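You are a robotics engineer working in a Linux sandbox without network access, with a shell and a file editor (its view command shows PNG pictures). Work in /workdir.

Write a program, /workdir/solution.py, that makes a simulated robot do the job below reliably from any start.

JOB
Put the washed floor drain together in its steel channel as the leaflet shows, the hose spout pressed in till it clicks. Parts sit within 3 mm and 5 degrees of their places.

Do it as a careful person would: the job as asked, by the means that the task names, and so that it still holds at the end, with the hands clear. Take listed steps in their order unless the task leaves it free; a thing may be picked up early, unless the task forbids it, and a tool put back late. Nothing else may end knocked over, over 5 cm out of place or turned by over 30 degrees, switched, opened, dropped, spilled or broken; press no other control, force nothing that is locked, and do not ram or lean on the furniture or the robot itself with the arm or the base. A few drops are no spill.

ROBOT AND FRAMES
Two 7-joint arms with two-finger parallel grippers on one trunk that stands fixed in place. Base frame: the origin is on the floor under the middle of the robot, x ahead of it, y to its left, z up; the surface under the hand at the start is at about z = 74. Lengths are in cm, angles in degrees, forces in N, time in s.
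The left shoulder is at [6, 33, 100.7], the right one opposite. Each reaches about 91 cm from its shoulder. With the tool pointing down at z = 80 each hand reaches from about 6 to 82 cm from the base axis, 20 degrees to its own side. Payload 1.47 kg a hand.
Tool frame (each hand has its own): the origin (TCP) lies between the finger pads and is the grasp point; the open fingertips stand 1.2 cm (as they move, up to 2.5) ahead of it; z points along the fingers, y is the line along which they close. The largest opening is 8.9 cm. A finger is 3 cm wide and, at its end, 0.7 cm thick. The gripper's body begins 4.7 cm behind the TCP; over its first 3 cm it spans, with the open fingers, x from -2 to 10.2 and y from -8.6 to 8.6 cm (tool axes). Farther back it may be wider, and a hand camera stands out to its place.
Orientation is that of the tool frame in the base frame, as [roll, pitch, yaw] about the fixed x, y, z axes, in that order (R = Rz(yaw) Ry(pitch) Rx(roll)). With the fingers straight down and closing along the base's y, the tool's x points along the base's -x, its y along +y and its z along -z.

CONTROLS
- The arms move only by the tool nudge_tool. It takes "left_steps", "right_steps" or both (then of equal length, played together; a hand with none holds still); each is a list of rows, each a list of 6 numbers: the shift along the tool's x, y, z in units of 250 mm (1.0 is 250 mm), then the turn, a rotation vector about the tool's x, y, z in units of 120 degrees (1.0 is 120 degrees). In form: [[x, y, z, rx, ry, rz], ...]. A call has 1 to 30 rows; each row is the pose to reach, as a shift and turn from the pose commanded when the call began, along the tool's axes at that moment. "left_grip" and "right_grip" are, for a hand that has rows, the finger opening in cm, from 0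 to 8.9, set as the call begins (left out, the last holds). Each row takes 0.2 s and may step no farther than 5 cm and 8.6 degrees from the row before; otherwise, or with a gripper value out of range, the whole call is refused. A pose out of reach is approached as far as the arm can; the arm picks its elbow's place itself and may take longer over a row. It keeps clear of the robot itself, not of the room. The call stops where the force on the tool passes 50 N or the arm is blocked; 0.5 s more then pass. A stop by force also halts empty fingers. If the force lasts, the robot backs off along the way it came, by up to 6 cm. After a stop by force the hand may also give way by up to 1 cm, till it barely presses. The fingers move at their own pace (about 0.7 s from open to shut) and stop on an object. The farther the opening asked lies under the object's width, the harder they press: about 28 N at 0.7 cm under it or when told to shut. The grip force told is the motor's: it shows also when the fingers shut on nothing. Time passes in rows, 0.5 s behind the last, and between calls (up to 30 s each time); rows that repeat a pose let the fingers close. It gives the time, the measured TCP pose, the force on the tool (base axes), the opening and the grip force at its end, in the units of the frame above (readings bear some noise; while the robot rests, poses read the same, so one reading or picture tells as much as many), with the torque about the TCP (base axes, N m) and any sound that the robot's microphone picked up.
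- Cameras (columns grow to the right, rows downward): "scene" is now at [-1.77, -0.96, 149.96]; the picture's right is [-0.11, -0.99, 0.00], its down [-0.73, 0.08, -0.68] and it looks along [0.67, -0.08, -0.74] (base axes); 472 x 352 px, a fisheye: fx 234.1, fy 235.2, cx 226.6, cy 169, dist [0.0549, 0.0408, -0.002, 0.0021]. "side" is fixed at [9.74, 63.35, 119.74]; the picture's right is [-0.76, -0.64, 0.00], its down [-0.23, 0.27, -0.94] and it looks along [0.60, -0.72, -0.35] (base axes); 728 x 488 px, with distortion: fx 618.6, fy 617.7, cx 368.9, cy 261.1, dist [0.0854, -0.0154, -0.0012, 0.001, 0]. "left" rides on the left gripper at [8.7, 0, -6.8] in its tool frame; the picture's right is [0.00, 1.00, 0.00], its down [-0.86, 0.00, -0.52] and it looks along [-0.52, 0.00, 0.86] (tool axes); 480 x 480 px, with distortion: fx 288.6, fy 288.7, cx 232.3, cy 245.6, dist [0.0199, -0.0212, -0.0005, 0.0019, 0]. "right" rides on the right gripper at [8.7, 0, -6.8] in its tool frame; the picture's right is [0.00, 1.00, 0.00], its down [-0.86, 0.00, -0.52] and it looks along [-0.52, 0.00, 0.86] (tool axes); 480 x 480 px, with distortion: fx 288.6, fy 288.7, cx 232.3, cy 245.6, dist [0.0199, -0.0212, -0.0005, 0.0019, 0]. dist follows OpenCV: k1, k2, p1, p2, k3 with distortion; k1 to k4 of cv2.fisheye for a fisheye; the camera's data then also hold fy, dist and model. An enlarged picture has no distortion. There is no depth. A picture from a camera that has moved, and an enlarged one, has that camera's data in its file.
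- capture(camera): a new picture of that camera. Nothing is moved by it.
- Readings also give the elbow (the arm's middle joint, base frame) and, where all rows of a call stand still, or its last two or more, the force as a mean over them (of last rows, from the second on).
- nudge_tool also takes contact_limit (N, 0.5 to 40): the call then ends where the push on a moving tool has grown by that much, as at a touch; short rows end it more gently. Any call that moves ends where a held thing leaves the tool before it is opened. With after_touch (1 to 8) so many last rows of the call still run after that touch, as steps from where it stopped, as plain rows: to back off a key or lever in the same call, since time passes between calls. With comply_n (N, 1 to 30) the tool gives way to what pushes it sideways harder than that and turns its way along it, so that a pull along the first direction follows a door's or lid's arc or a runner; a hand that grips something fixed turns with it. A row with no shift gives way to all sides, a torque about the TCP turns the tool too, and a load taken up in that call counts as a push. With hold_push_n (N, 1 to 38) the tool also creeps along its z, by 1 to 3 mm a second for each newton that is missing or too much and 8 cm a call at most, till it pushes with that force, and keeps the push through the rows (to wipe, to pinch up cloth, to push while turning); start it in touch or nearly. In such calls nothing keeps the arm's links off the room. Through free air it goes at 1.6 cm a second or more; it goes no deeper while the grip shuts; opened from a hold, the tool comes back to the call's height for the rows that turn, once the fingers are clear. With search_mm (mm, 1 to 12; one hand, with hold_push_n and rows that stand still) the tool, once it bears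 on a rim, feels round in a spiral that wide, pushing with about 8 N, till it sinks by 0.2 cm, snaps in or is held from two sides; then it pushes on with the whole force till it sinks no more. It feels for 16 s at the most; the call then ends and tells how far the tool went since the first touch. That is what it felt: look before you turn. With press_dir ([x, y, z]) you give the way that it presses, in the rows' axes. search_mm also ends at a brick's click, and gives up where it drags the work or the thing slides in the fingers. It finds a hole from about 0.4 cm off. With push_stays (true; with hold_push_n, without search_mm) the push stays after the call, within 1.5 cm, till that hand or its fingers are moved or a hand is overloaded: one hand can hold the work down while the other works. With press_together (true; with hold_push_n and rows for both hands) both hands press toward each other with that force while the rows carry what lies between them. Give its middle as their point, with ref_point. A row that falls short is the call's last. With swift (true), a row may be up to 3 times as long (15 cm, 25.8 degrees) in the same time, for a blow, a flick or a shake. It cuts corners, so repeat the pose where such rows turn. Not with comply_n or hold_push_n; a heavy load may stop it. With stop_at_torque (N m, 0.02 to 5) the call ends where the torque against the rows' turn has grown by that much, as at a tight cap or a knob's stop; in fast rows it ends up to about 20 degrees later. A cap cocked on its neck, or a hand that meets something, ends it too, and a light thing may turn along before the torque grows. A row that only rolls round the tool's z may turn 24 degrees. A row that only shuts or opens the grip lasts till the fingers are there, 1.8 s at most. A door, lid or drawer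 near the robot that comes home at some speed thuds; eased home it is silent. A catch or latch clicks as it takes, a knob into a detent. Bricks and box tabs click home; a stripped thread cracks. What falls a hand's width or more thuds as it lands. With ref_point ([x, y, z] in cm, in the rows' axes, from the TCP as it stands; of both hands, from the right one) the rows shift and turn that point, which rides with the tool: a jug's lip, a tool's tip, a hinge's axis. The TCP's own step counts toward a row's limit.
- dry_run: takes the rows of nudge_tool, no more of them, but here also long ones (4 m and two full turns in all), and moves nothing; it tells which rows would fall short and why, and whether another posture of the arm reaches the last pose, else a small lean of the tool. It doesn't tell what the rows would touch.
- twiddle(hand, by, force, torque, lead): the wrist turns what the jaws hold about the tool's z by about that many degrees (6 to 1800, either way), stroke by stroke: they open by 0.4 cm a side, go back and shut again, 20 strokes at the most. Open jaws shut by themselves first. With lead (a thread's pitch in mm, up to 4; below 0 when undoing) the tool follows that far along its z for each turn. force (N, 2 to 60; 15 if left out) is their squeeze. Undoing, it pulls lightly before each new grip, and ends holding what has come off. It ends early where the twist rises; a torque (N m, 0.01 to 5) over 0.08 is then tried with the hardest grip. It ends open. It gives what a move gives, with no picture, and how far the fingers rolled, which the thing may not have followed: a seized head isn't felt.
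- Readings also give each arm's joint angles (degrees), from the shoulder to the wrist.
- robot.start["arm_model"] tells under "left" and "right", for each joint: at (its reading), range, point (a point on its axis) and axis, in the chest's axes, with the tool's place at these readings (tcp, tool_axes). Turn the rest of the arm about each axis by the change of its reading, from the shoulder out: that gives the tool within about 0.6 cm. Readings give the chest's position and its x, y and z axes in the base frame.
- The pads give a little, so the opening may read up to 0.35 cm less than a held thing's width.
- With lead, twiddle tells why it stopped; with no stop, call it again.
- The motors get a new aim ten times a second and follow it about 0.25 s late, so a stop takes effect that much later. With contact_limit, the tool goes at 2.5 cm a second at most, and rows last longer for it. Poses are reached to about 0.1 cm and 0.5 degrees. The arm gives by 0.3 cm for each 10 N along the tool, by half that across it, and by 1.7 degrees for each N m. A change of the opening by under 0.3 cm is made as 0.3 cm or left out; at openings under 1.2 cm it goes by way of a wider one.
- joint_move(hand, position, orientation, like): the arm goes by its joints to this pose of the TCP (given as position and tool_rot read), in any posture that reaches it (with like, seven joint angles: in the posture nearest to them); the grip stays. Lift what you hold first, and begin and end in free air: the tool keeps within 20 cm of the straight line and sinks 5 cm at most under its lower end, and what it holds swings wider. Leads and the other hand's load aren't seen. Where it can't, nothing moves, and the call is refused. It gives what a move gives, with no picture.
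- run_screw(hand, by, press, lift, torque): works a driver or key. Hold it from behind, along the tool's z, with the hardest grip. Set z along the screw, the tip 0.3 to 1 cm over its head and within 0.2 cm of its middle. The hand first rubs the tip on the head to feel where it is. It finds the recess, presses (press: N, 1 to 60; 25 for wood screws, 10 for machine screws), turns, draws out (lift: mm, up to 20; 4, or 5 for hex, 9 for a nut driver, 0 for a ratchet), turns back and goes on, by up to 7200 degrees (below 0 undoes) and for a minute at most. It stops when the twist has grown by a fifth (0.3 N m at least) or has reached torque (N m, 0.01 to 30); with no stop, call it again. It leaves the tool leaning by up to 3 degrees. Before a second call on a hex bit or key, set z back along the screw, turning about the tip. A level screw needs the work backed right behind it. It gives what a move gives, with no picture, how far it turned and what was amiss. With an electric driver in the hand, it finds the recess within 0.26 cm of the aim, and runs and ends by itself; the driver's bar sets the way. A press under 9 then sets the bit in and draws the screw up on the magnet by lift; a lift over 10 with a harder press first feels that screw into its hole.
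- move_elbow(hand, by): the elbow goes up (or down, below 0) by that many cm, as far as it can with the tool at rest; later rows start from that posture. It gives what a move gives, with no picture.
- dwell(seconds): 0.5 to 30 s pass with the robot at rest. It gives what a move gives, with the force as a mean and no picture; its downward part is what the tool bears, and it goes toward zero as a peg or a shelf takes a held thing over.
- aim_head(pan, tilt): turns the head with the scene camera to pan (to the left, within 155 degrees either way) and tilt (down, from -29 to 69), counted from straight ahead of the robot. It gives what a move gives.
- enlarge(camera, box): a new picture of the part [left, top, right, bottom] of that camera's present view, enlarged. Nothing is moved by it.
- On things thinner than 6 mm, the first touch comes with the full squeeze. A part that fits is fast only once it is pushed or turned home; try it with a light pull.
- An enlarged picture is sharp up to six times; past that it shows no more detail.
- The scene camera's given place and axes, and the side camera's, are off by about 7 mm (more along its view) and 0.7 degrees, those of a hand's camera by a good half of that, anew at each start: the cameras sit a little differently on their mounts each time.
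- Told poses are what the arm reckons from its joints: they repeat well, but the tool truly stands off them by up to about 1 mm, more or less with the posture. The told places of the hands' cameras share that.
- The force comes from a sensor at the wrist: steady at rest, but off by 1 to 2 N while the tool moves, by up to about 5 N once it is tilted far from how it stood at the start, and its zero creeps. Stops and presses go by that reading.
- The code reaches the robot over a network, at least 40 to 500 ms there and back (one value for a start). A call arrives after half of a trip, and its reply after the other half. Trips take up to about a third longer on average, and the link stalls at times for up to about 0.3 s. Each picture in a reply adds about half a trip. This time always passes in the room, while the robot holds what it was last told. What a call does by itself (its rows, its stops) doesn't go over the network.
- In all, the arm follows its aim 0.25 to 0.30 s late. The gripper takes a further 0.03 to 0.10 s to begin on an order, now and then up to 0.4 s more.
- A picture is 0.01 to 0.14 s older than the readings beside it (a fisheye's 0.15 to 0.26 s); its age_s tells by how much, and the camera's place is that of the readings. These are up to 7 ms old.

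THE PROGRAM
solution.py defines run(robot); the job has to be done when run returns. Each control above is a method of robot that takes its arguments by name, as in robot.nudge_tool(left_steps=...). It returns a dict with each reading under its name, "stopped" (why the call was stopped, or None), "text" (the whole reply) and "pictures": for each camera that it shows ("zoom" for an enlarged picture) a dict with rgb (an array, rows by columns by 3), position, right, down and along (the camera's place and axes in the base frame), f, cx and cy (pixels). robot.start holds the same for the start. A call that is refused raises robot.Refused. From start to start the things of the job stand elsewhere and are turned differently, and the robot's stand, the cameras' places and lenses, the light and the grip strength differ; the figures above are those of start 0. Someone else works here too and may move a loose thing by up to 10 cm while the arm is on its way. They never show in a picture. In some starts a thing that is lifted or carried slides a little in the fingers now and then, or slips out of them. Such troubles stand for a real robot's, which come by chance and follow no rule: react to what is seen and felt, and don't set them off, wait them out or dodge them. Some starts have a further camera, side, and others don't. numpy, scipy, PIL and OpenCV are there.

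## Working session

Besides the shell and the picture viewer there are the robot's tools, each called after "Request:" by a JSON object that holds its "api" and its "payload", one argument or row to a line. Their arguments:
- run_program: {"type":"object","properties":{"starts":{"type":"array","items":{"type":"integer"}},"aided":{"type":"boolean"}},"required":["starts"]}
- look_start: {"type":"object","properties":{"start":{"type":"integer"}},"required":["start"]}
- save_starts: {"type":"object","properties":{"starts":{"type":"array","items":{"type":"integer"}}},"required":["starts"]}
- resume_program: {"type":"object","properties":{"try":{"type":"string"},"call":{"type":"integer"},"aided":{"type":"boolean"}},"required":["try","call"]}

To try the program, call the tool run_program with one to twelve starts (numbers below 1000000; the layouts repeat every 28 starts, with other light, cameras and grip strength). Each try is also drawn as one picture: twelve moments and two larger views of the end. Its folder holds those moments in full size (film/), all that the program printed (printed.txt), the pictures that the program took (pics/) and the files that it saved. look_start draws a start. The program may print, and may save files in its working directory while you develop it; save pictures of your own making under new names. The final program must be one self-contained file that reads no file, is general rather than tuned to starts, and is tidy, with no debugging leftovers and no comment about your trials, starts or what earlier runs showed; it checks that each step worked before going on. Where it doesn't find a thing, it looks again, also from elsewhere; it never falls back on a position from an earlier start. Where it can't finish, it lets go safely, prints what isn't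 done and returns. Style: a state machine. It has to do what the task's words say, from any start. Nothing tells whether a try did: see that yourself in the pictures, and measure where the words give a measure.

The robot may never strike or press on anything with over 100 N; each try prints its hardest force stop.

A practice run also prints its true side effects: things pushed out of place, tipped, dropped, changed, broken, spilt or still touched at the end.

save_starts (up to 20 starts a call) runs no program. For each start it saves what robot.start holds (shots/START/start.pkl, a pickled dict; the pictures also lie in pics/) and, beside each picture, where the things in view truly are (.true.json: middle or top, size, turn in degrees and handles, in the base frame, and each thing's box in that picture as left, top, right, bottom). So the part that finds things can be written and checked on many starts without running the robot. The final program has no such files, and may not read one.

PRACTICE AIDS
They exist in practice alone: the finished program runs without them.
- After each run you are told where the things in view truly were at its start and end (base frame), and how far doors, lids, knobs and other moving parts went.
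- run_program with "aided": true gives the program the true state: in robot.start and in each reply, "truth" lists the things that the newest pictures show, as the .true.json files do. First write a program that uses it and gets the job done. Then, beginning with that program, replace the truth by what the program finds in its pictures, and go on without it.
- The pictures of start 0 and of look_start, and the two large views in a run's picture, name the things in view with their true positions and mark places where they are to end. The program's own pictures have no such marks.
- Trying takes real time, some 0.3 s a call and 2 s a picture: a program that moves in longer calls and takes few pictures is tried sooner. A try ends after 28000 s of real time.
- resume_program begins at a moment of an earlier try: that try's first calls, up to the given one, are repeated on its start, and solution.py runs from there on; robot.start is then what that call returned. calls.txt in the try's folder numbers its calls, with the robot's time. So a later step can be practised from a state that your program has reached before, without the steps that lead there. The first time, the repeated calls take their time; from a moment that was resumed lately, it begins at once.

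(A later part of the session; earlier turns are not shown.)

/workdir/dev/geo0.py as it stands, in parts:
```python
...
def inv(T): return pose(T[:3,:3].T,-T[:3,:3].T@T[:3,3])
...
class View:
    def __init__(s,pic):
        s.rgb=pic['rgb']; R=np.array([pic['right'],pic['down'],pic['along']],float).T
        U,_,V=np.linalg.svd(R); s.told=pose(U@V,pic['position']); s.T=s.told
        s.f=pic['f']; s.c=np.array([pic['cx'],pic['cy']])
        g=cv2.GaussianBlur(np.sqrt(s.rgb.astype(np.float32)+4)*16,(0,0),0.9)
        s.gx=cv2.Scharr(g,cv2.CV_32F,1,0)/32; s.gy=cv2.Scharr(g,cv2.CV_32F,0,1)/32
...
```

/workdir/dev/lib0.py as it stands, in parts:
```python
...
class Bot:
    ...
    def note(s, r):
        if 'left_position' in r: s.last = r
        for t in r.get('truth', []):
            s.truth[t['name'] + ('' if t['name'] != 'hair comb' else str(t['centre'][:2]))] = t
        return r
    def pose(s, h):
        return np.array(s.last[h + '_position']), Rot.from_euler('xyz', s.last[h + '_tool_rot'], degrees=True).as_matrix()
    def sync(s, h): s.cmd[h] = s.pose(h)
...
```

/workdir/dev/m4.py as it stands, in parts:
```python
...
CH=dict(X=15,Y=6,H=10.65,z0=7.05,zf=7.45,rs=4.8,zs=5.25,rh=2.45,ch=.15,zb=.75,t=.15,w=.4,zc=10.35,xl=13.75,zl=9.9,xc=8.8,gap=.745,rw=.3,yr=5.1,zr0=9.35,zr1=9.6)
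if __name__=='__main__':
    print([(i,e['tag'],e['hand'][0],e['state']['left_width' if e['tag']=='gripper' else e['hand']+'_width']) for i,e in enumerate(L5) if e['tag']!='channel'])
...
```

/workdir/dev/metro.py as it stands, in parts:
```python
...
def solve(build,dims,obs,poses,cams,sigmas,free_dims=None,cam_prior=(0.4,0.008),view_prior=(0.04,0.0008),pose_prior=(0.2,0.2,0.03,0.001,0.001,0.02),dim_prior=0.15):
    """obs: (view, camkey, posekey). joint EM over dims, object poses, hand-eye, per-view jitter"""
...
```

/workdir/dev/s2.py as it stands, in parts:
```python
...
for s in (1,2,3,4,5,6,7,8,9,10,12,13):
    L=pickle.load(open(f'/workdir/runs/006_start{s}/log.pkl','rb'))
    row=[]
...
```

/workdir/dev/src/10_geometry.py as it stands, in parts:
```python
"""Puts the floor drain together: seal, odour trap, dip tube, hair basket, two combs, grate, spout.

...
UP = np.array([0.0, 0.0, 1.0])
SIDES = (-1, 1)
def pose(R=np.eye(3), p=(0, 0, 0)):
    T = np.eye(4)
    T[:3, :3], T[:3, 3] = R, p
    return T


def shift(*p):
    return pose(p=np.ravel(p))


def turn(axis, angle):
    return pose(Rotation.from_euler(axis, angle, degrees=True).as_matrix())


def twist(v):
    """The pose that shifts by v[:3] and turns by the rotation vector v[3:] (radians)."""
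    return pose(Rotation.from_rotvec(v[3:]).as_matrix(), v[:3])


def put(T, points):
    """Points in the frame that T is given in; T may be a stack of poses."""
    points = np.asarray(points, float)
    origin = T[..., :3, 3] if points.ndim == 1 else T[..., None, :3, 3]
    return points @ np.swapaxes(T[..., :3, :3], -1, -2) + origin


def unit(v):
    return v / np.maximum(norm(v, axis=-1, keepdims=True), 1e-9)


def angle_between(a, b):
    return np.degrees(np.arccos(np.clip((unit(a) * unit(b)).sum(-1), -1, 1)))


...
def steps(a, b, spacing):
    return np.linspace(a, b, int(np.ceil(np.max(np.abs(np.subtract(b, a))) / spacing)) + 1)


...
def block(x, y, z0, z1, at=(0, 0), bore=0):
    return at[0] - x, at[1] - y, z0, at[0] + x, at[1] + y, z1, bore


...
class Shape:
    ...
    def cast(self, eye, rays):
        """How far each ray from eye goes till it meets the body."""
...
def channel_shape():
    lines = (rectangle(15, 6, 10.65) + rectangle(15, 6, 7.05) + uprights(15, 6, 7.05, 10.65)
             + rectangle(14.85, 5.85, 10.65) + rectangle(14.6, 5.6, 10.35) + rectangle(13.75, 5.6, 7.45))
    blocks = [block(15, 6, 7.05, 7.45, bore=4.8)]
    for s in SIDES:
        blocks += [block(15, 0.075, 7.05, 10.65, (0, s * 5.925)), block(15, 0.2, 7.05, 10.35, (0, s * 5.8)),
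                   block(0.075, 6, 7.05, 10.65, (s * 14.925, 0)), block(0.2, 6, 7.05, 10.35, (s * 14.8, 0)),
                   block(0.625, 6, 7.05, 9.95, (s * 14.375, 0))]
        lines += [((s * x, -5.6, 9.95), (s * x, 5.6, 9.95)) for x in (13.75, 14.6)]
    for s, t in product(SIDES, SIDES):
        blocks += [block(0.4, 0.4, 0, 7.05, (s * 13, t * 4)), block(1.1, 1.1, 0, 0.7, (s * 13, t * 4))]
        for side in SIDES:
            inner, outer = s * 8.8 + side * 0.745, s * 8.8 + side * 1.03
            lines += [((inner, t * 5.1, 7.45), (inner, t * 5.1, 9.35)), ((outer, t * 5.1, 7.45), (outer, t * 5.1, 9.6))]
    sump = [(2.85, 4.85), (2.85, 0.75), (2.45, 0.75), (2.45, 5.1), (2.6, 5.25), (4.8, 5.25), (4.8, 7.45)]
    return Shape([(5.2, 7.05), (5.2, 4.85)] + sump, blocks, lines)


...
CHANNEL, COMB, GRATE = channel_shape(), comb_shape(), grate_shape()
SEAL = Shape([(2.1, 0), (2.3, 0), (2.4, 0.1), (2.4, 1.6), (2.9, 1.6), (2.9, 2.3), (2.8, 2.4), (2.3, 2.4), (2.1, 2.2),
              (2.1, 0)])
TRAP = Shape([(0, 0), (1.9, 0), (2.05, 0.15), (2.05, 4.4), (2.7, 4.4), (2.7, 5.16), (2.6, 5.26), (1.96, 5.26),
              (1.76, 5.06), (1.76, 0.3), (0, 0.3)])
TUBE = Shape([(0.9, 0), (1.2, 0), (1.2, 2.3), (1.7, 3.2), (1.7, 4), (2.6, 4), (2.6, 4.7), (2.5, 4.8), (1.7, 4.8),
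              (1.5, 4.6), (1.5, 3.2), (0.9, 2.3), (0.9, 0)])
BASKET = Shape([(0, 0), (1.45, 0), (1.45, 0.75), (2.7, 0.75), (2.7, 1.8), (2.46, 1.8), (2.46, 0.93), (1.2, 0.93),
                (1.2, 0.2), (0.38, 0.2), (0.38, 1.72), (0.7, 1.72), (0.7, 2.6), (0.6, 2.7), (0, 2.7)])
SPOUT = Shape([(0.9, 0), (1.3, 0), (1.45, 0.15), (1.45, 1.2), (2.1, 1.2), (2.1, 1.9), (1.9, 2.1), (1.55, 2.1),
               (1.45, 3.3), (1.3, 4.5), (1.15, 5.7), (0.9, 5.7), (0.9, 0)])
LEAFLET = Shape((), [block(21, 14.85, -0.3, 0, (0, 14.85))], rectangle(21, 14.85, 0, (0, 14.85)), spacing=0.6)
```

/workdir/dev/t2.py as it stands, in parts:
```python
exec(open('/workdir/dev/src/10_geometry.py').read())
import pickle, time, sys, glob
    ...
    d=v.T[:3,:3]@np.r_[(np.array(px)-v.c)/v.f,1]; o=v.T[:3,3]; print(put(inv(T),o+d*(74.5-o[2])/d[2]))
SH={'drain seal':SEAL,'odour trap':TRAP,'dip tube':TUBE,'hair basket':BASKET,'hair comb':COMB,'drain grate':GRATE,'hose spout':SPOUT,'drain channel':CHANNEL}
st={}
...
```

View /workdir/pics/s.png

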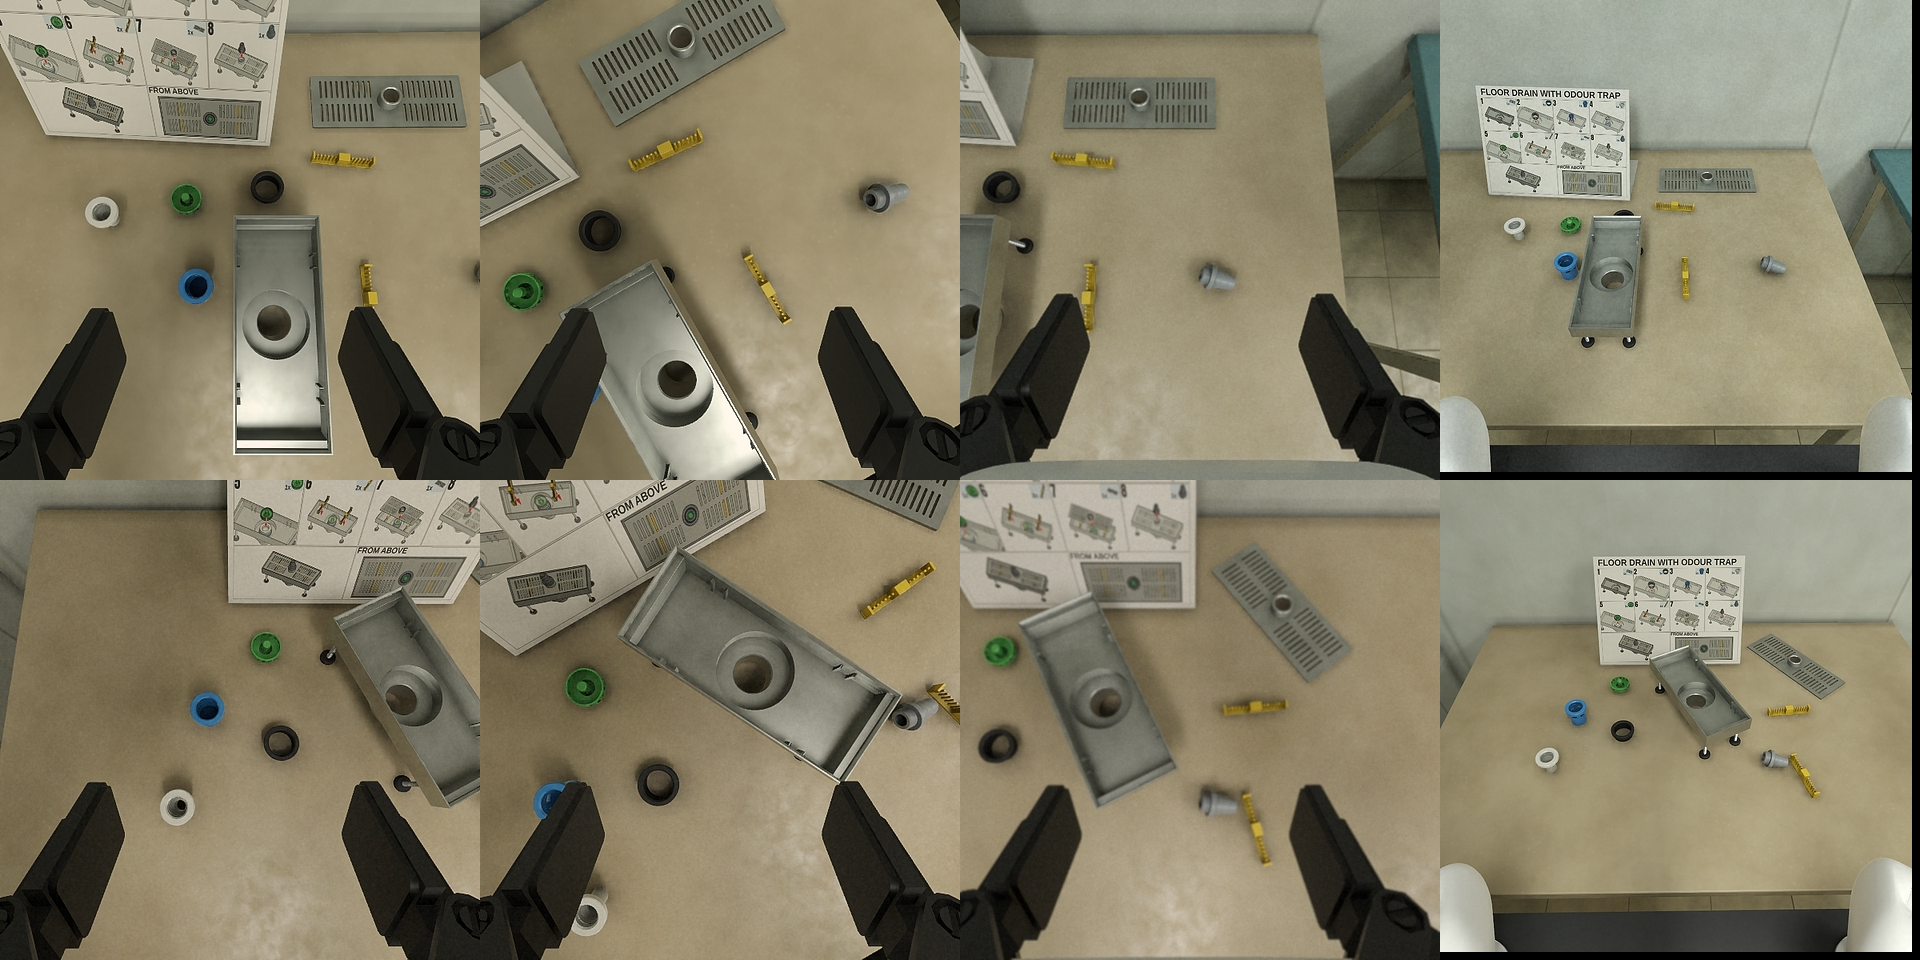

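```bash
cd /workdir; python - <<'EOF'
s=open('dev/src/10_geometry.py').read()
s=s.replace("[block(0.4, 0.4, 0, 7.05, (s * 13, t * 4)), block(1.1, 1.1, 0, 0.7, (s * 13, t * 4))]","[block(0.4, 0.4, 0, 7.05, (s * 12.5, t * 4.7)), block(1.15, 1.15, 0, 0.8, (s * 12.5, t * 4.7))]")
open('dev/src/10_geometry.py','w').write(s)
EOF
cat > dev/src/20_gripper.py <<'EOF'


# ---------------------------------------------------------------- the gripper

WIDEST = 8.9
CAMERA = pose(np.array([[0, -0.8563, -0.5164], [1, 0, 0], [0, -0.5164, 0.8563]]), (8.7, 0, -6.8))


def fingertip(width):
    """How far the fingertips stand ahead of the tool's origin at this opening."""
    return np.sqrt(30.25 - (width / 2 - 0.9) ** 2) - 3


@lru_cache(None)
def gripper(width):
    """The gripper, its camera and the wrist as balls (x, y, z, radius) in the tool's frame."""
    tip, half = fingertip(width), width / 2
    elbow = np.interp(width, (0, 5.8, 8.9), (4.2, 6.7, 7.7)), np.interp(width, (0, 5.8, 8.9), (-4, -5.4, -6.8))
    rods = [((0.5, 0, -9), (0, 0, -14), 3.4), ((0, 0, -15), (0, 0, -26), 4.1), ((3.5, 0, -13), (8, 0, -9), 1),
            ((-4.3, -1, -9.5), (-4.3, 1, -9.5), 1.7), ((-4.3, -1, -11), (-4.3, 1, -11), 1.7),
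            ((8.7, 0, -7.7), (8.7, 0, -9), 2.1), ((0.5, -3.3, -8.5), (0.5, 3.3, -8.5), 2.9)]
    rods += [((x, -4.4, -5.5), (x, 4.4, -5.5), 1) for x in (-1.3, 0.5, 2.3)]
    for s in SIDES:
        rods += [((x, s * (half + 0.33), tip - 0.34), (x, s * (half + 0.33), tip - 3.8), 0.33) for x in (-1.2, -0.6, 0, 0.6, 1.2)]
        rods += [((x, s * (half + 0.87), tip - 1), (x, s * (half + 0.87), tip - 3.8), 0.43) for x in (-0.4, 0.4)]
        for x in (-0.6, 0.6):
            rods += [((x, s * (half + 0.8), tip - 4.5), (x, s * elbow[0], elbow[1]), 0.85)]
    return np.array([(*p, r) for a, b, r in rods for p in steps(a, b, max(r, 0.5))])


def placed(balls, T):
    """Balls carried along to pose T, or to each of a stack of poses."""
    centres = put(T, balls[:, :3])
    return np.concatenate([centres, np.broadcast_to(balls[:, 3:], centres.shape[:-1] + (1,))], -1)


def gap(a, b):
    return (cdist(a[:, :3], b[:, :3]) - a[:, 3:] - b[:, 3]).min()
EOF
cat > dev/src/30_vision.py <<'EOF'


# ---------------------------------------------------------------- seeing

# Warmth and greenness of each colour, counted from the table's own.
TINTS = {'grey': (-0.24, -0.025), 'blue': (-1.2, 0.08), 'green': (-0.24, 0.56), 'yellow': (0.85, 0.34)}
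COARSE, FINE = (0.3, 0.2, 0.2, 0.14, 0.1), (0.1, 0.07, 0.05, 0.035, 0.025, 0.025)
# How far a fit may stray from its guess: three shifts (cm), three turns (radians).
ON_TABLE, LOOSE = (1, 1, 0.01, 0.005, 0.005, 0.3), (1, 1, 1, 0.3, 0.3, 0.3)


def ramp(x, low, high):
    return np.clip((x - low) / (high - low), 0, 1)


def doubled(x, y):
    """A direction as a vector of twice its angle, so that opposite directions agree."""
    return np.stack([x * x - y * y, 2 * x * y], -1)


@dataclass
class Camera:
    """What is learnt about a hand's camera: how it sits on its mount and how the table looks to it."""
    mount: np.ndarray = field(default_factory=lambda: np.eye(4))
    table_tint: np.ndarray = None


class View:
    """A pinhole picture, with the balls of the grippers that may hide things in it."""

    def __init__(self, rgb, told, focus, centre, camera, balls):
        self.rgb, self.told, self.focus, self.centre = rgb, told, focus, np.array(centre, float)
        self.camera, self.balls = camera, balls
        self.size = np.array(rgb.shape[1::-1])
        soft = cv2.GaussianBlur(np.sqrt(rgb.astype(np.float32) + 4) * 16, (0, 0), 0.9)
        self.slopes = [cv2.Scharr(soft, cv2.CV_32F, *d) / 32 for d in ((1, 0), (0, 1))]

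    @classmethod
    def of(cls, picture, camera, balls):
        axes = Rotation.from_matrix(np.array([picture[k] for k in ('right', 'down', 'along')], float).T)
        told = pose(axes.as_matrix(), picture['position'])
        return cls(picture['rgb'], told, picture['f'], (picture['cx'], picture['cy']), camera, balls)

    @property
    def T(self):
        return self.told @ self.camera.mount

    @property
    def eye(self):
        return self.T[:3, 3]

    def project(self, points):
        local = put(inv(self.T), points)
        return local[..., :2] / np.maximum(local[..., 2:], 0.1) * self.focus + self.centre

    def rays(self, pixels):
        flat = (pixels - self.centre) / self.focus
        return unit(np.concatenate([flat, np.ones_like(flat[..., :1])], -1)) @ self.T[:3, :3].T

    def scale(self, point):
        """Pixels to the cm at this point."""
        return self.focus / max(put(inv(self.T), point)[2], 1)

    def shrunk(self, factor):
        size = np.round(self.size * min(factor, 1)).astype(int)
        k = size / self.size
        rgb = cv2.resize(self.rgb, tuple(size), interpolation=cv2.INTER_AREA)
        return View(rgb, self.told, self.focus * k.mean(), (self.centre + 0.5) * k - 0.5, self.camera, self.balls)

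    def tint(self):
        """Warmth, greenness and brightness of every pixel."""
        r, g, b = np.moveaxis(np.log(cv2.GaussianBlur(self.rgb.astype(np.float32), (0, 0), 0.7) + 8), -1, 0)
        return np.stack([r - b, g - (r + b) / 2], -1), (r + g + b) / 3

    def likeness(self, colour):
        """How well each pixel matches a colour, from 0 to 1."""
        tint, light = self.tint()
        tint, light = tint - self.camera.table_tint, light - np.percentile(light, 70)
        if colour == 'black':
            return ramp(light, -0.6, -1) * ramp(norm(tint - TINTS['grey'], axis=-1), 0.4, 0.25)
        wanted = np.array(TINTS[colour])
        along = tint @ wanted / (wanted @ wanted)
        across = norm(tint - along[..., None] * wanted, axis=-1)
        if colour == 'grey':
            return ramp(along, 0.3, 0.7) * ramp(along, 2.6, 2) * ramp(across, 0.2, 0.12)
        return ramp(along, 0.25, 0.5) * ramp(across, 0.6 * norm(wanted), 0.4 * norm(wanted))

    def depth(self, shape, T, rays):
        """The distance to a shape along each ray."""
        return shape.cast(put(inv(T), self.eye), rays.reshape(-1, 3) @ T[:3, :3]).reshape(rays.shape[:-1])

    def covered(self, things=()):
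        """Which pixels show a gripper or one of these things."""
        mask = np.zeros(self.rgb.shape[:2], np.uint8)
        for ball in self.balls[put(inv(self.T), self.balls[:, :3])[:, 2] > self.balls[:, 3] + 0.5]:
            centre, radius = self.project(ball[:3]), 1.1 * ball[3] * self.scale(ball[:3])
            cv2.circle(mask, tuple(int(v) for v in centre), int(radius) + 1, 1, -1)
        rays = self.rays(np.stack(np.meshgrid(*[np.arange(1, n, 3) for n in self.size]), -1))
        for thing in things:
            hit = np.isfinite(self.depth(thing.shape, thing.pose, rays)).astype(np.uint8)
            mask |= cv2.dilate(cv2.resize(hit, tuple(self.size), interpolation=cv2.INTER_NEAREST), np.ones((3, 3)))
        return mask > 0

    def outline(self, shape, T, others=None):
        """A shape's edge points, their pixels and the normals there; with others, only those in plain sight."""
        points, tangents = shape.outline(put(inv(T), self.eye))
        points, tangents = put(T, points), tangents @ T[:3, :3].T
        pixels = self.project(points)
        along = (self.project(points + 0.01 * tangents) - pixels) * 100
        keep = norm(along, axis=1) > 0.3 * self.scale(put(T, shape.middle))
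        if others is not None:
            keep &= ((pixels > 4) & (pixels < self.size - 5)).all(1)
            keep[keep] = in_sight(self.eye, points[keep], self.balls, others)
        return points[keep], pixels[keep], unit(along[keep]) @ np.array([[0, 1], [-1, 0]])

    def nearest_edges(self, pixels, normals, blur):
        """The offset to the picture's edges along each normal, and how surely there is one within blur pixels."""
        offsets = np.arange(-int(3 * blur + 3), int(3 * blur + 3) + 1)
        at = (pixels[:, None] + offsets[:, None] * normals[:, None]).astype(np.float32)
        gx, gy = (cv2.remap(slope, at[..., 0], at[..., 1], cv2.INTER_LINEAR) for slope in self.slopes)
        nx, ny = normals.T[..., None, None]
        across, along = norm(gx * nx + gy * ny, axis=2), norm(gy * nx - gx * ny, axis=2)
        before, here, after = across[:, :-2], across[:, 1:-1], across[:, 2:]
        peak = (here > before) & (here >= after) & (here > 2 * along[:, 1:-1])
        offset = offsets[1:-1] + peak * 0.5 * (before - after) / np.minimum(before - 2 * here + after, -1e-6)
        weight = peak * here ** 2 / (here ** 2 + 16) * np.exp(-0.5 * (offset / blur) ** 2)
        total = weight.sum(1)
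        return (weight * offset).sum(1) / (total + 1e-9), total / (total + 0.3)


def in_sight(eye, points, balls, things):
    """Which points are hidden from eye by none of the balls and none of the things."""
    rays, distance = unit(points - eye), norm(points - eye, axis=1)
    away = balls[:, :3] - eye
    away, radius = away[norm(away, axis=1) > balls[:, 3]], balls[norm(away, axis=1) > balls[:, 3], 3]
    along = rays @ away.T
    shown = ~((along > 0) & (along < distance[:, None]) & ((away ** 2).sum(1) - along ** 2 < (radius + 0.08) ** 2)).any(1)
    for thing in things:
        to = put(thing.pose, thing.shape.middle) - eye
        near = shown & (to @ to - (rays @ to) ** 2 < thing.shape.radius ** 2)
        shown[near] = thing.shape.cast(put(inv(thing.pose), eye), rays[near] @ thing.pose[:3, :3]) > distance[near] - 0.1
    return shown


def fit(shape, T, views, others=(), spread=ON_TABLE, blurs=COARSE + FINE, axes=np.eye(3), camera=None):
    """Draws a pose onto the edges in the views; returns it and how much of its outline the pictures bear out.

    spread counts along axes. If a camera is given, its mount is fitted along with the pose.
    """
    middle, frame = put(T, shape.middle), np.kron(np.eye(4), axes)
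    prior = frame @ np.diag(np.r_[spread, [0.5] * 3, [0.01] * 3] ** -2.0) @ frame.T
    x, now, support = np.zeros(12), T, 0
    mount = camera.mount if camera else None
    for blur in blurs:
        H, g, found = prior.copy(), -prior @ x, []
        for view in views:
            points, pixels, normals = view.outline(shape, now, others)
            if len(points) < 12:
                continue
            sigma = max(0.7, blur * view.scale(middle))
            offset, sure = view.nearest_edges(pixels, normals, sigma)
            local = put(inv(view.T), points)
            push = np.c_[normals, -(normals * local[:, :2]).sum(1) / local[:, 2]] * view.focus / local[:, 2:]
            world = push @ view.T[:3, :3].T
            J = np.c_[world, np.cross(points - middle - x[:3], world), -push, -np.cross(local, push)]
            J[:, 6:] *= camera is not None
            weight = sure * 20 / max(len(points), 100) / sigma ** 2
            H, g = H + J.T @ (J * weight[:, None]), g + J.T @ (weight * offset)
            found.append(sure)
        x += np.linalg.solve(H, g)
        now = shift(middle) @ twist(x[:6]) @ shift(-middle) @ T
        support = np.concatenate(found).mean() if found else 0
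        if camera:
            camera.mount = mount @ twist(x[6:])
    return now, support


class Matcher:
    """Slides drawings of one kind of thing over a shrunk view, and scores colour and edges together."""

    def __init__(self, view, kind, near, masked=()):
        self.shape = kind.shape
        self.view = view = view.shrunk(np.interp(self.shape.radius, (3, 6, 17), (6, 4.5, 2)) / view.scale(near))
        gx, gy = view.slopes
        edges = doubled(gx, gy).sum(2) / ((gx ** 2 + gy ** 2).sum(2) + 25)[..., None]
        self.maps = np.dstack([view.likeness(kind.colour), cv2.GaussianBlur(edges, (0, 0), 0.6)]).astype(np.float32)
        self.maps[view.covered(masked)] = 0.3, 0, 0

    def spots(self, area, count):
        """The points of a grid around which the colour is densest."""
        seen = cv2.remap(self.maps[..., 0], *np.moveaxis(self.view.project(area), -1, 0).astype(np.float32), cv2.INTER_LINEAR)
        sigma = 0.4 * self.shape.radius / norm(area[0, 1] - area[0, 0])
        heap = cv2.GaussianBlur(seen, (0, 0), sigma) - 0.6 * cv2.GaussianBlur(seen, (0, 0), 2 * sigma)
        peaks = (heap == cv2.dilate(heap, np.ones((2 * int(sigma) + 1,) * 2))) & (heap > 0.13)
        return area[peaks][np.argsort(-heap[peaks])[:count]]

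    def match(self, T, reach, normal=UP):
        """The best score within reach of pose T in the plane with this normal, and the pose that has it."""
        view, middle = self.view, put(T, self.shape.middle)
        pixels = view.project(put(T, self.shape.sparse))
        low, high = np.floor(pixels.min(0)).astype(int) - 6, np.ceil(pixels.max(0)).astype(int) + 7
        if (high - low).max() > 250:
            return 0, T
        grid = np.stack(np.meshgrid(*map(np.arange, low, high)), -1)
        inside = np.isfinite(view.depth(self.shape, T, view.rays(grid))).astype(np.float32)
        ring = cv2.dilate(inside, np.ones((5, 5))) - inside
        drawing = np.zeros(inside.shape + (3,), np.float32)
        drawing[..., 0] = inside / (inside.sum() + 1) - ring / (ring.sum() + 1)
        _, pixels, normals = view.outline(self.shape, T)
        column, row = np.clip(np.round(pixels).astype(int) - low, 0, high - low - 1).T
        np.add.at(drawing[..., 1:], (row, column), 1.5 * doubled(*normals.T) / max(len(row), 1))
        margin = int(reach * view.scale(middle))
        window = cv2.warpAffine(self.maps, np.c_[np.eye(2), margin - low], tuple(high - low + 2 * margin), borderValue=(0.3, 0, 0))
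        _, score, _, best = cv2.minMaxLoc(cv2.matchTemplate(window, drawing, cv2.TM_CCORR))
        ray = view.rays(view.project(middle) + best - margin)
        return score, shift(view.eye + ray * ((middle - view.eye) @ normal) / (ray @ normal) - middle) @ T
EOF
cat > dev/t3.py <<'EOF'
import glob
for f in ('10_geometry','20_gripper','30_vision'): exec(open(f'/workdir/dev/src/{f}.py').read())
import pickle, time, sys
from types import SimpleNamespace as NS
sys.path.insert(0,'/workdir/dev')
from geo0 import tile
np.set_printoptions(precision=2,suppress=True,linewidth=170)
def toolpose(st,h): return pose(Rotation.from_euler('xyz',st[h+'_tool_rot'],degrees=True).as_matrix(),st[h+'_position'])
def rests(shape,tilts,step,sym):
    out=[]
    for t in tilts:
        A=turn('y',t) if shape is not LEAFLET else turn('z',-90)@turn('x',t); c=put(A,shape.cloud); m=put(A,shape.middle); A=shift(-m[0],-m[1],-c[:,2].min())@A
        span=(360 if t%180 else sym)
        out+=[turn('z',y)@A for y in (np.arange(0,max(span,1),step) if shape is not LEAFLET else np.arange(-20,21,5))]
    return out
K={'floor drain leaflet':(LEAFLET,'grey',[63],5,0),'drain channel':(CHANNEL,'grey',[0],7.5,180),'drain grate':(GRATE,'grey',[0],7.5,180),'drain seal':(SEAL,'black',[0,72,180],20,0),'odour trap':(TRAP,'blue',[0,81,180],20,0),'dip tube':(TUBE,'grey',[0,71,180],20,0),
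 'hair basket':(BASKET,'green',[0,90,156,180],20,0),'hair comb':(COMB,'yellow',[0,90,180],10,180),'hose spout':(SPOUT,'grey',[0,58,104,180],20,0)}
K={n:NS(name=n,shape=a[0],colour=a[1],rests=rests(a[0],*a[2:])) for n,a in K.items()}
def candidates(view,kind,known,count=5):
    m=Matcher(view,kind,np.array([70,view.eye[1],74]),known)
    z=74+put(kind.rests[0],kind.shape.middle)[2]
    area=np.stack(np.meshgrid(np.arange(20,100,.5),np.arange(-70,70,.5),z),-1)[:,:,0]
    out=[]
    for s in m.spots(area,count):
        r=sorted((m.match(shift(s[0],s[1],74)@A,.5*kind.shape.radius) for A in kind.rests),key=lambda a:-a[0])[:3]
        r=[m.match(T,.2*kind.shape.radius) for _,T in r]
        best=[]
        for sc,T in r:
            T2,sup=fit(kind.shape,T,[view],known,spread=(1,1,.3,.02,.02,.3)); sc2=m.match(T2,0)[0]
            best.append((sc2+sup,sc,sc2,sup,T2))
        out.append(max(best,key=lambda a:a[0]))
    return sorted(out,key=lambda a:-a[0])
if __name__=='__main__':
  for s in sys.argv[1:]:
    L=pickle.load(open(f'/workdir/runs/006_start{s}/log.pkl','rb'))
    truth={(t['name'],tuple(t['centre'])) for e in L for t in e['truth']}
    for e in L[:3]:
        cam=Camera(); v=View.of(e['pic'],cam,placed(gripper(8.9),toolpose(e['state'],e['hand'])))
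        cam.table_tint=np.median(v.tint()[0][100:300].reshape(-1,2),0); known=[]; print('--',s,e['tag'],e['hand'])
        for n,k in K.items():
            t0=time.time(); c=candidates(v,k,known[:3]); line=''
            for a in c[:3]:
                m=put(a[4],k.shape.middle); err=min([norm(m[:2]-np.array(p[:2])) for nn,p in truth if nn==n]+[99])
                line+=' | %.2f (%.2f %.2f) e%.1f t%d'%(a[0],a[2],a[3],err,angle_between(a[4][:3,2],UP))
            print('%-12s %.1fs'%(n[-12:],time.time()-t0),line)
            if c and c[0][0]>1 and k.shape.radius>10: known.append(NS(shape=k.shape,pose=c[0][4]))
EOF
python dev/t3.py 2 8
```

```text
-- 2 survey left
rain leaflet 0.2s  | 1.86 (1.11 0.76) e99.0 t62 | 0.34 (0.19 0.14) e99.0 t63
rain channel 1.4s  | 2.31 (1.74 0.57) e0.1 t0 | 0.87 (0.64 0.23) e37.0 t0 | 0.30 (0.14 0.17) e52.4 t0
drain grate  0.9s  | 2.01 (1.35 0.66) e0.2 t0 | 0.62 (0.24 0.37) e53.5 t0 | 0.61 (0.09 0.52) e60.5 t0
drain seal   0.7s  | 2.17 (1.56 0.61) e0.1 t0 | 1.41 (0.77 0.64) e46.2 t72 | 1.24 (0.59 0.65) e47.5 t72
odour trap   0.8s  | 2.79 (2.18 0.62) e0.2 t0 | 0.59 (0.23 0.36) e38.3 t80 | 0.47 (0.18 0.29) e17.8 t81
dip tube     0.8s  | 2.57 (2.05 0.52) e0.4 t0 | 1.14 (0.76 0.38) e27.9 t70 | 0.38 (0.22 0.16) e43.9 t71
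hair basket  1.0s  | 2.55 (1.98 0.57) e0.2 t0 | 0.89 (0.30 0.58) e39.5 t90 | 0.71 (0.24 0.47) e42.6 t90
hair comb    1.8s  | 2.02 (1.55 0.47) e0.1 t0 | 1.40 (0.86 0.54) e0.1 t0 | 0.77 (0.40 0.37) e42.3 t0
hose spout   1.1s  | 1.57 (1.18 0.40) e65.4 t179 | 1.14 (0.77 0.36) e41.0 t104 | 0.36 (0.22 0.14) e54.5 t103
-- 2 mid left
rain leaflet 0.3s  | 0.47 (0.25 0.22) e99.0 t63 | 0.08 (0.02 0.06) e99.0 t62
rain channel 1.4s  | 1.78 (1.23 0.55) e0.2 t0 | 0.78 (0.53 0.25) e42.9 t1 | 0.70 (0.47 0.23) e41.7 t0
drain grate  0.9s  | 1.88 (1.23 0.65) e0.3 t0 | 0.78 (0.58 0.20) e28.0 t0 | 0.67 (0.31 0.36) e42.7 t0
drain seal   0.7s  | 2.12 (1.51 0.61) e0.3 t0 | 1.17 (0.53 0.64) e28.6 t72 | 1.09 (0.50 0.60) e30.6 t72
odour trap   0.7s  | 0.68 (0.27 0.41) e37.8 t81 | 0.55 (0.27 0.29) e17.8 t0 | 0.37 (0.15 0.23) e54.9 t81
dip tube     0.8s  | 1.52 (1.21 0.32) e66.5 t71 | 1.27 (0.84 0.43) e32.6 t71 | 1.04 (0.70 0.35) e24.1 t70
hair basket  1.0s  | 2.44 (1.90 0.54) e0.4 t0 | 0.72 (0.01 0.71) e42.8 t90 | 0.70 (0.37 0.33) e46.2 t90
hair comb    1.5s  | 2.29 (1.75 0.54) e0.2 t179 | 2.02 (1.56 0.46) e0.1 t0 | 1.05 (0.67 0.38) e16.6 t89
hose spout   1.1s  | 2.05 (1.61 0.44) e0.1 t103 | 1.19 (0.89 0.30) e55.6 t103 | 1.17 (0.71 0.47) e56.9 t58
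-- 2 survey right
rain leaflet 0.2s  | 0.81 (0.41 0.39) e99.0 t62 | 0.79 (0.24 0.55) e99.0 t62
rain channel 2.3s  | 0.81 (0.67 0.14) e39.4 t0 | 0.63 (0.46 0.17) e41.0 t0 | 0.56 (0.48 0.08) e76.2 t0
drain grate  1.0s  | 2.04 (1.43 0.61) e0.1 t0 | 0.86 (0.47 0.39) e48.0 t0 | 0.82 (0.62 0.20) e27.9 t0
drain seal   0.6s  | 2.26 (1.70 0.56) e0.2 t0 | 1.00 (0.65 0.35) e76.0 t72 | 0.97 (0.68 0.29) e22.8 t71
odour trap   0.7s  | 0.84 (0.57 0.27) e99.0 t81 | 0.71 (0.40 0.31) e25.8 t80 | 0.60 (0.37 0.22) e67.3 t80
dip tube     0.7s  | 1.28 (0.99 0.29) e66.5 t70 | 1.18 (0.80 0.38) e32.7 t71 | 1.17 (0.88 0.29) e25.7 t70
hair basket  0.9s  | 0.93 (0.44 0.49) e33.1 t156 | 0.88 (0.43 0.45) e72.4 t156 | 0.61 (0.20 0.41) e53.5 t90
hair comb    1.6s  | 1.96 (1.55 0.41) e0.2 t0 | 1.87 (1.47 0.39) e0.3 t0 | 0.77 (0.35 0.42) e44.0 t179
hose spout   1.0s  | 1.70 (1.30 0.40) e0.3 t104 | 1.00 (0.69 0.30) e44.9 t104 | 1.00 (0.70 0.29) e54.8 t57
-- 8 survey left
rain leaflet 0.2s  | 1.43 (0.77 0.66) e2.0 t62 | 0.95 (0.33 0.62) e46.6 t62
rain channel 1.7s  | 1.80 (1.22 0.58) e0.4 t0 | 0.52 (0.27 0.25) e35.9 t0 | 0.46 (0.37 0.09) e29.8 t0
drain grate  1.0s  | 0.74 (0.51 0.23) e99.0 t0 | 0.67 (0.14 0.53) e54.8 t0 | 0.40 (0.20 0.20) e55.4 t0
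drain seal   0.7s  | 2.46 (1.85 0.62) e0.3 t0 | 1.15 (0.79 0.36) e28.6 t71 | 1.13 (0.38 0.74) e36.7 t71
odour trap   0.7s  | 2.77 (2.14 0.63) e0.5 t0 | 0.87 (0.38 0.48) e23.6 t81 | 0.72 (0.46 0.27) e23.5 t81
dip tube     0.7s  | 2.61 (2.06 0.55) e0.2 t0 | 0.83 (0.57 0.25) e52.8 t71 | 0.68 (0.47 0.21) e50.3 t71
hair basket  0.9s  | 2.39 (1.82 0.57) e0.5 t0 | 1.01 (0.36 0.65) e15.5 t90 | 0.95 (0.48 0.47) e38.1 t155
hair comb    1.8s  | 0.90 (0.47 0.43) e76.4 t89 | 0.63 (0.24 0.40) e27.9 t90 | 0.53 (0.17 0.35) e22.0 t0
hose spout   1.1s  | 1.35 (1.05 0.30) e52.8 t0 | 0.84 (0.62 0.21) e95.0 t103 | 0.82 (0.50 0.32) e94.0 t57
-- 8 mid left
rain leaflet 0.2s  | 0.88 (0.36 0.52) e2.7 t63
rain channel 1.9s  | 2.21 (1.65 0.56) e0.4 t0 | 2.17 (1.65 0.53) e0.4 t0 | 0.72 (0.51 0.21) e22.9 t0
drain grate  0.8s  | 0.74 (0.45 0.29) e34.2 t0 | 0.52 (0.33 0.19) e77.2 t0 | 0.49 (0.24 0.25) e61.8 t0
drain seal   0.6s  | 2.42 (1.83 0.59) e0.3 t0 | 1.81 (1.32 0.50) e37.0 t72 | 1.68 (1.22 0.46) e34.6 t72
odour trap   0.7s  | 0.98 (0.74 0.24) e2.3 t81 | 0.69 (0.36 0.32) e39.5 t80 | 0.46 (0.26 0.20) e46.6 t81
dip tube     0.8s  | 1.77 (1.28 0.49) e0.2 t0 | 1.40 (0.96 0.44) e61.4 t72 | 1.30 (1.02 0.28) e53.5 t71
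hair basket  0.9s  | 2.46 (1.90 0.56) e0.4 t0 | 0.89 (0.52 0.36) e44.5 t90 | 0.67 (0.20 0.47) e15.8 t89
hair comb    1.6s  | 2.43 (1.85 0.58) e0.4 t179 | 1.29 (0.75 0.54) e0.3 t0 | 1.01 (0.54 0.47) e58.0 t0
hose spout   1.1s  | 1.99 (1.55 0.44) e0.4 t103 | 1.37 (1.13 0.24) e53.7 t57 | 1.14 (0.76 0.38) e38.9 t103
-- 8 survey right
rain leaflet 0.1s  | 1.42 (0.75 0.68) e3.3 t63
rain channel 1.4s  | 1.96 (1.57 0.38) e0.5 t0 | 0.81 (0.61 0.20) e31.2 t0 | 0.27 (0.20 0.07) e30.9 t0
drain grate  1.1s  | 1.91 (1.36 0.55) e1.2 t0 | 0.54 (0.22 0.32) e47.7 t0 | 0.46 (0.07 0.39) e56.3 t0
drain seal   0.7s  | 2.38 (1.84 0.54) e0.5 t0 | 1.59 (1.02 0.57) e50.3 t70 | 1.49 (1.03 0.46) e50.7 t70
odour trap   0.8s  | 0.78 (0.26 0.51) e66.0 t81 | 0.44 (0.18 0.26) e64.8 t81 | 0.37 (0.13 0.24) e63.0 t80
dip tube     0.9s  | 1.54 (1.18 0.36) e18.0 t70 | 1.16 (0.94 0.22) e52.6 t71 | 0.48 (0.34 0.14) e45.7 t71
hair basket  1.0s  | 2.23 (1.77 0.46) e0.6 t0 | 0.87 (0.38 0.50) e28.0 t90 | 0.55 (0.23 0.32) e60.2 t155
hair comb    1.8s  | 2.23 (1.75 0.49) e0.7 t0 | 1.86 (1.46 0.40) e0.8 t0 | 0.63 (0.23 0.40) e44.6 t89
hose spout   1.1s  | 1.54 (1.22 0.32) e0.6 t103 | 1.12 (0.86 0.26) e37.2 t57 | 0.44 (0.33 0.11) e15.9 t179
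```

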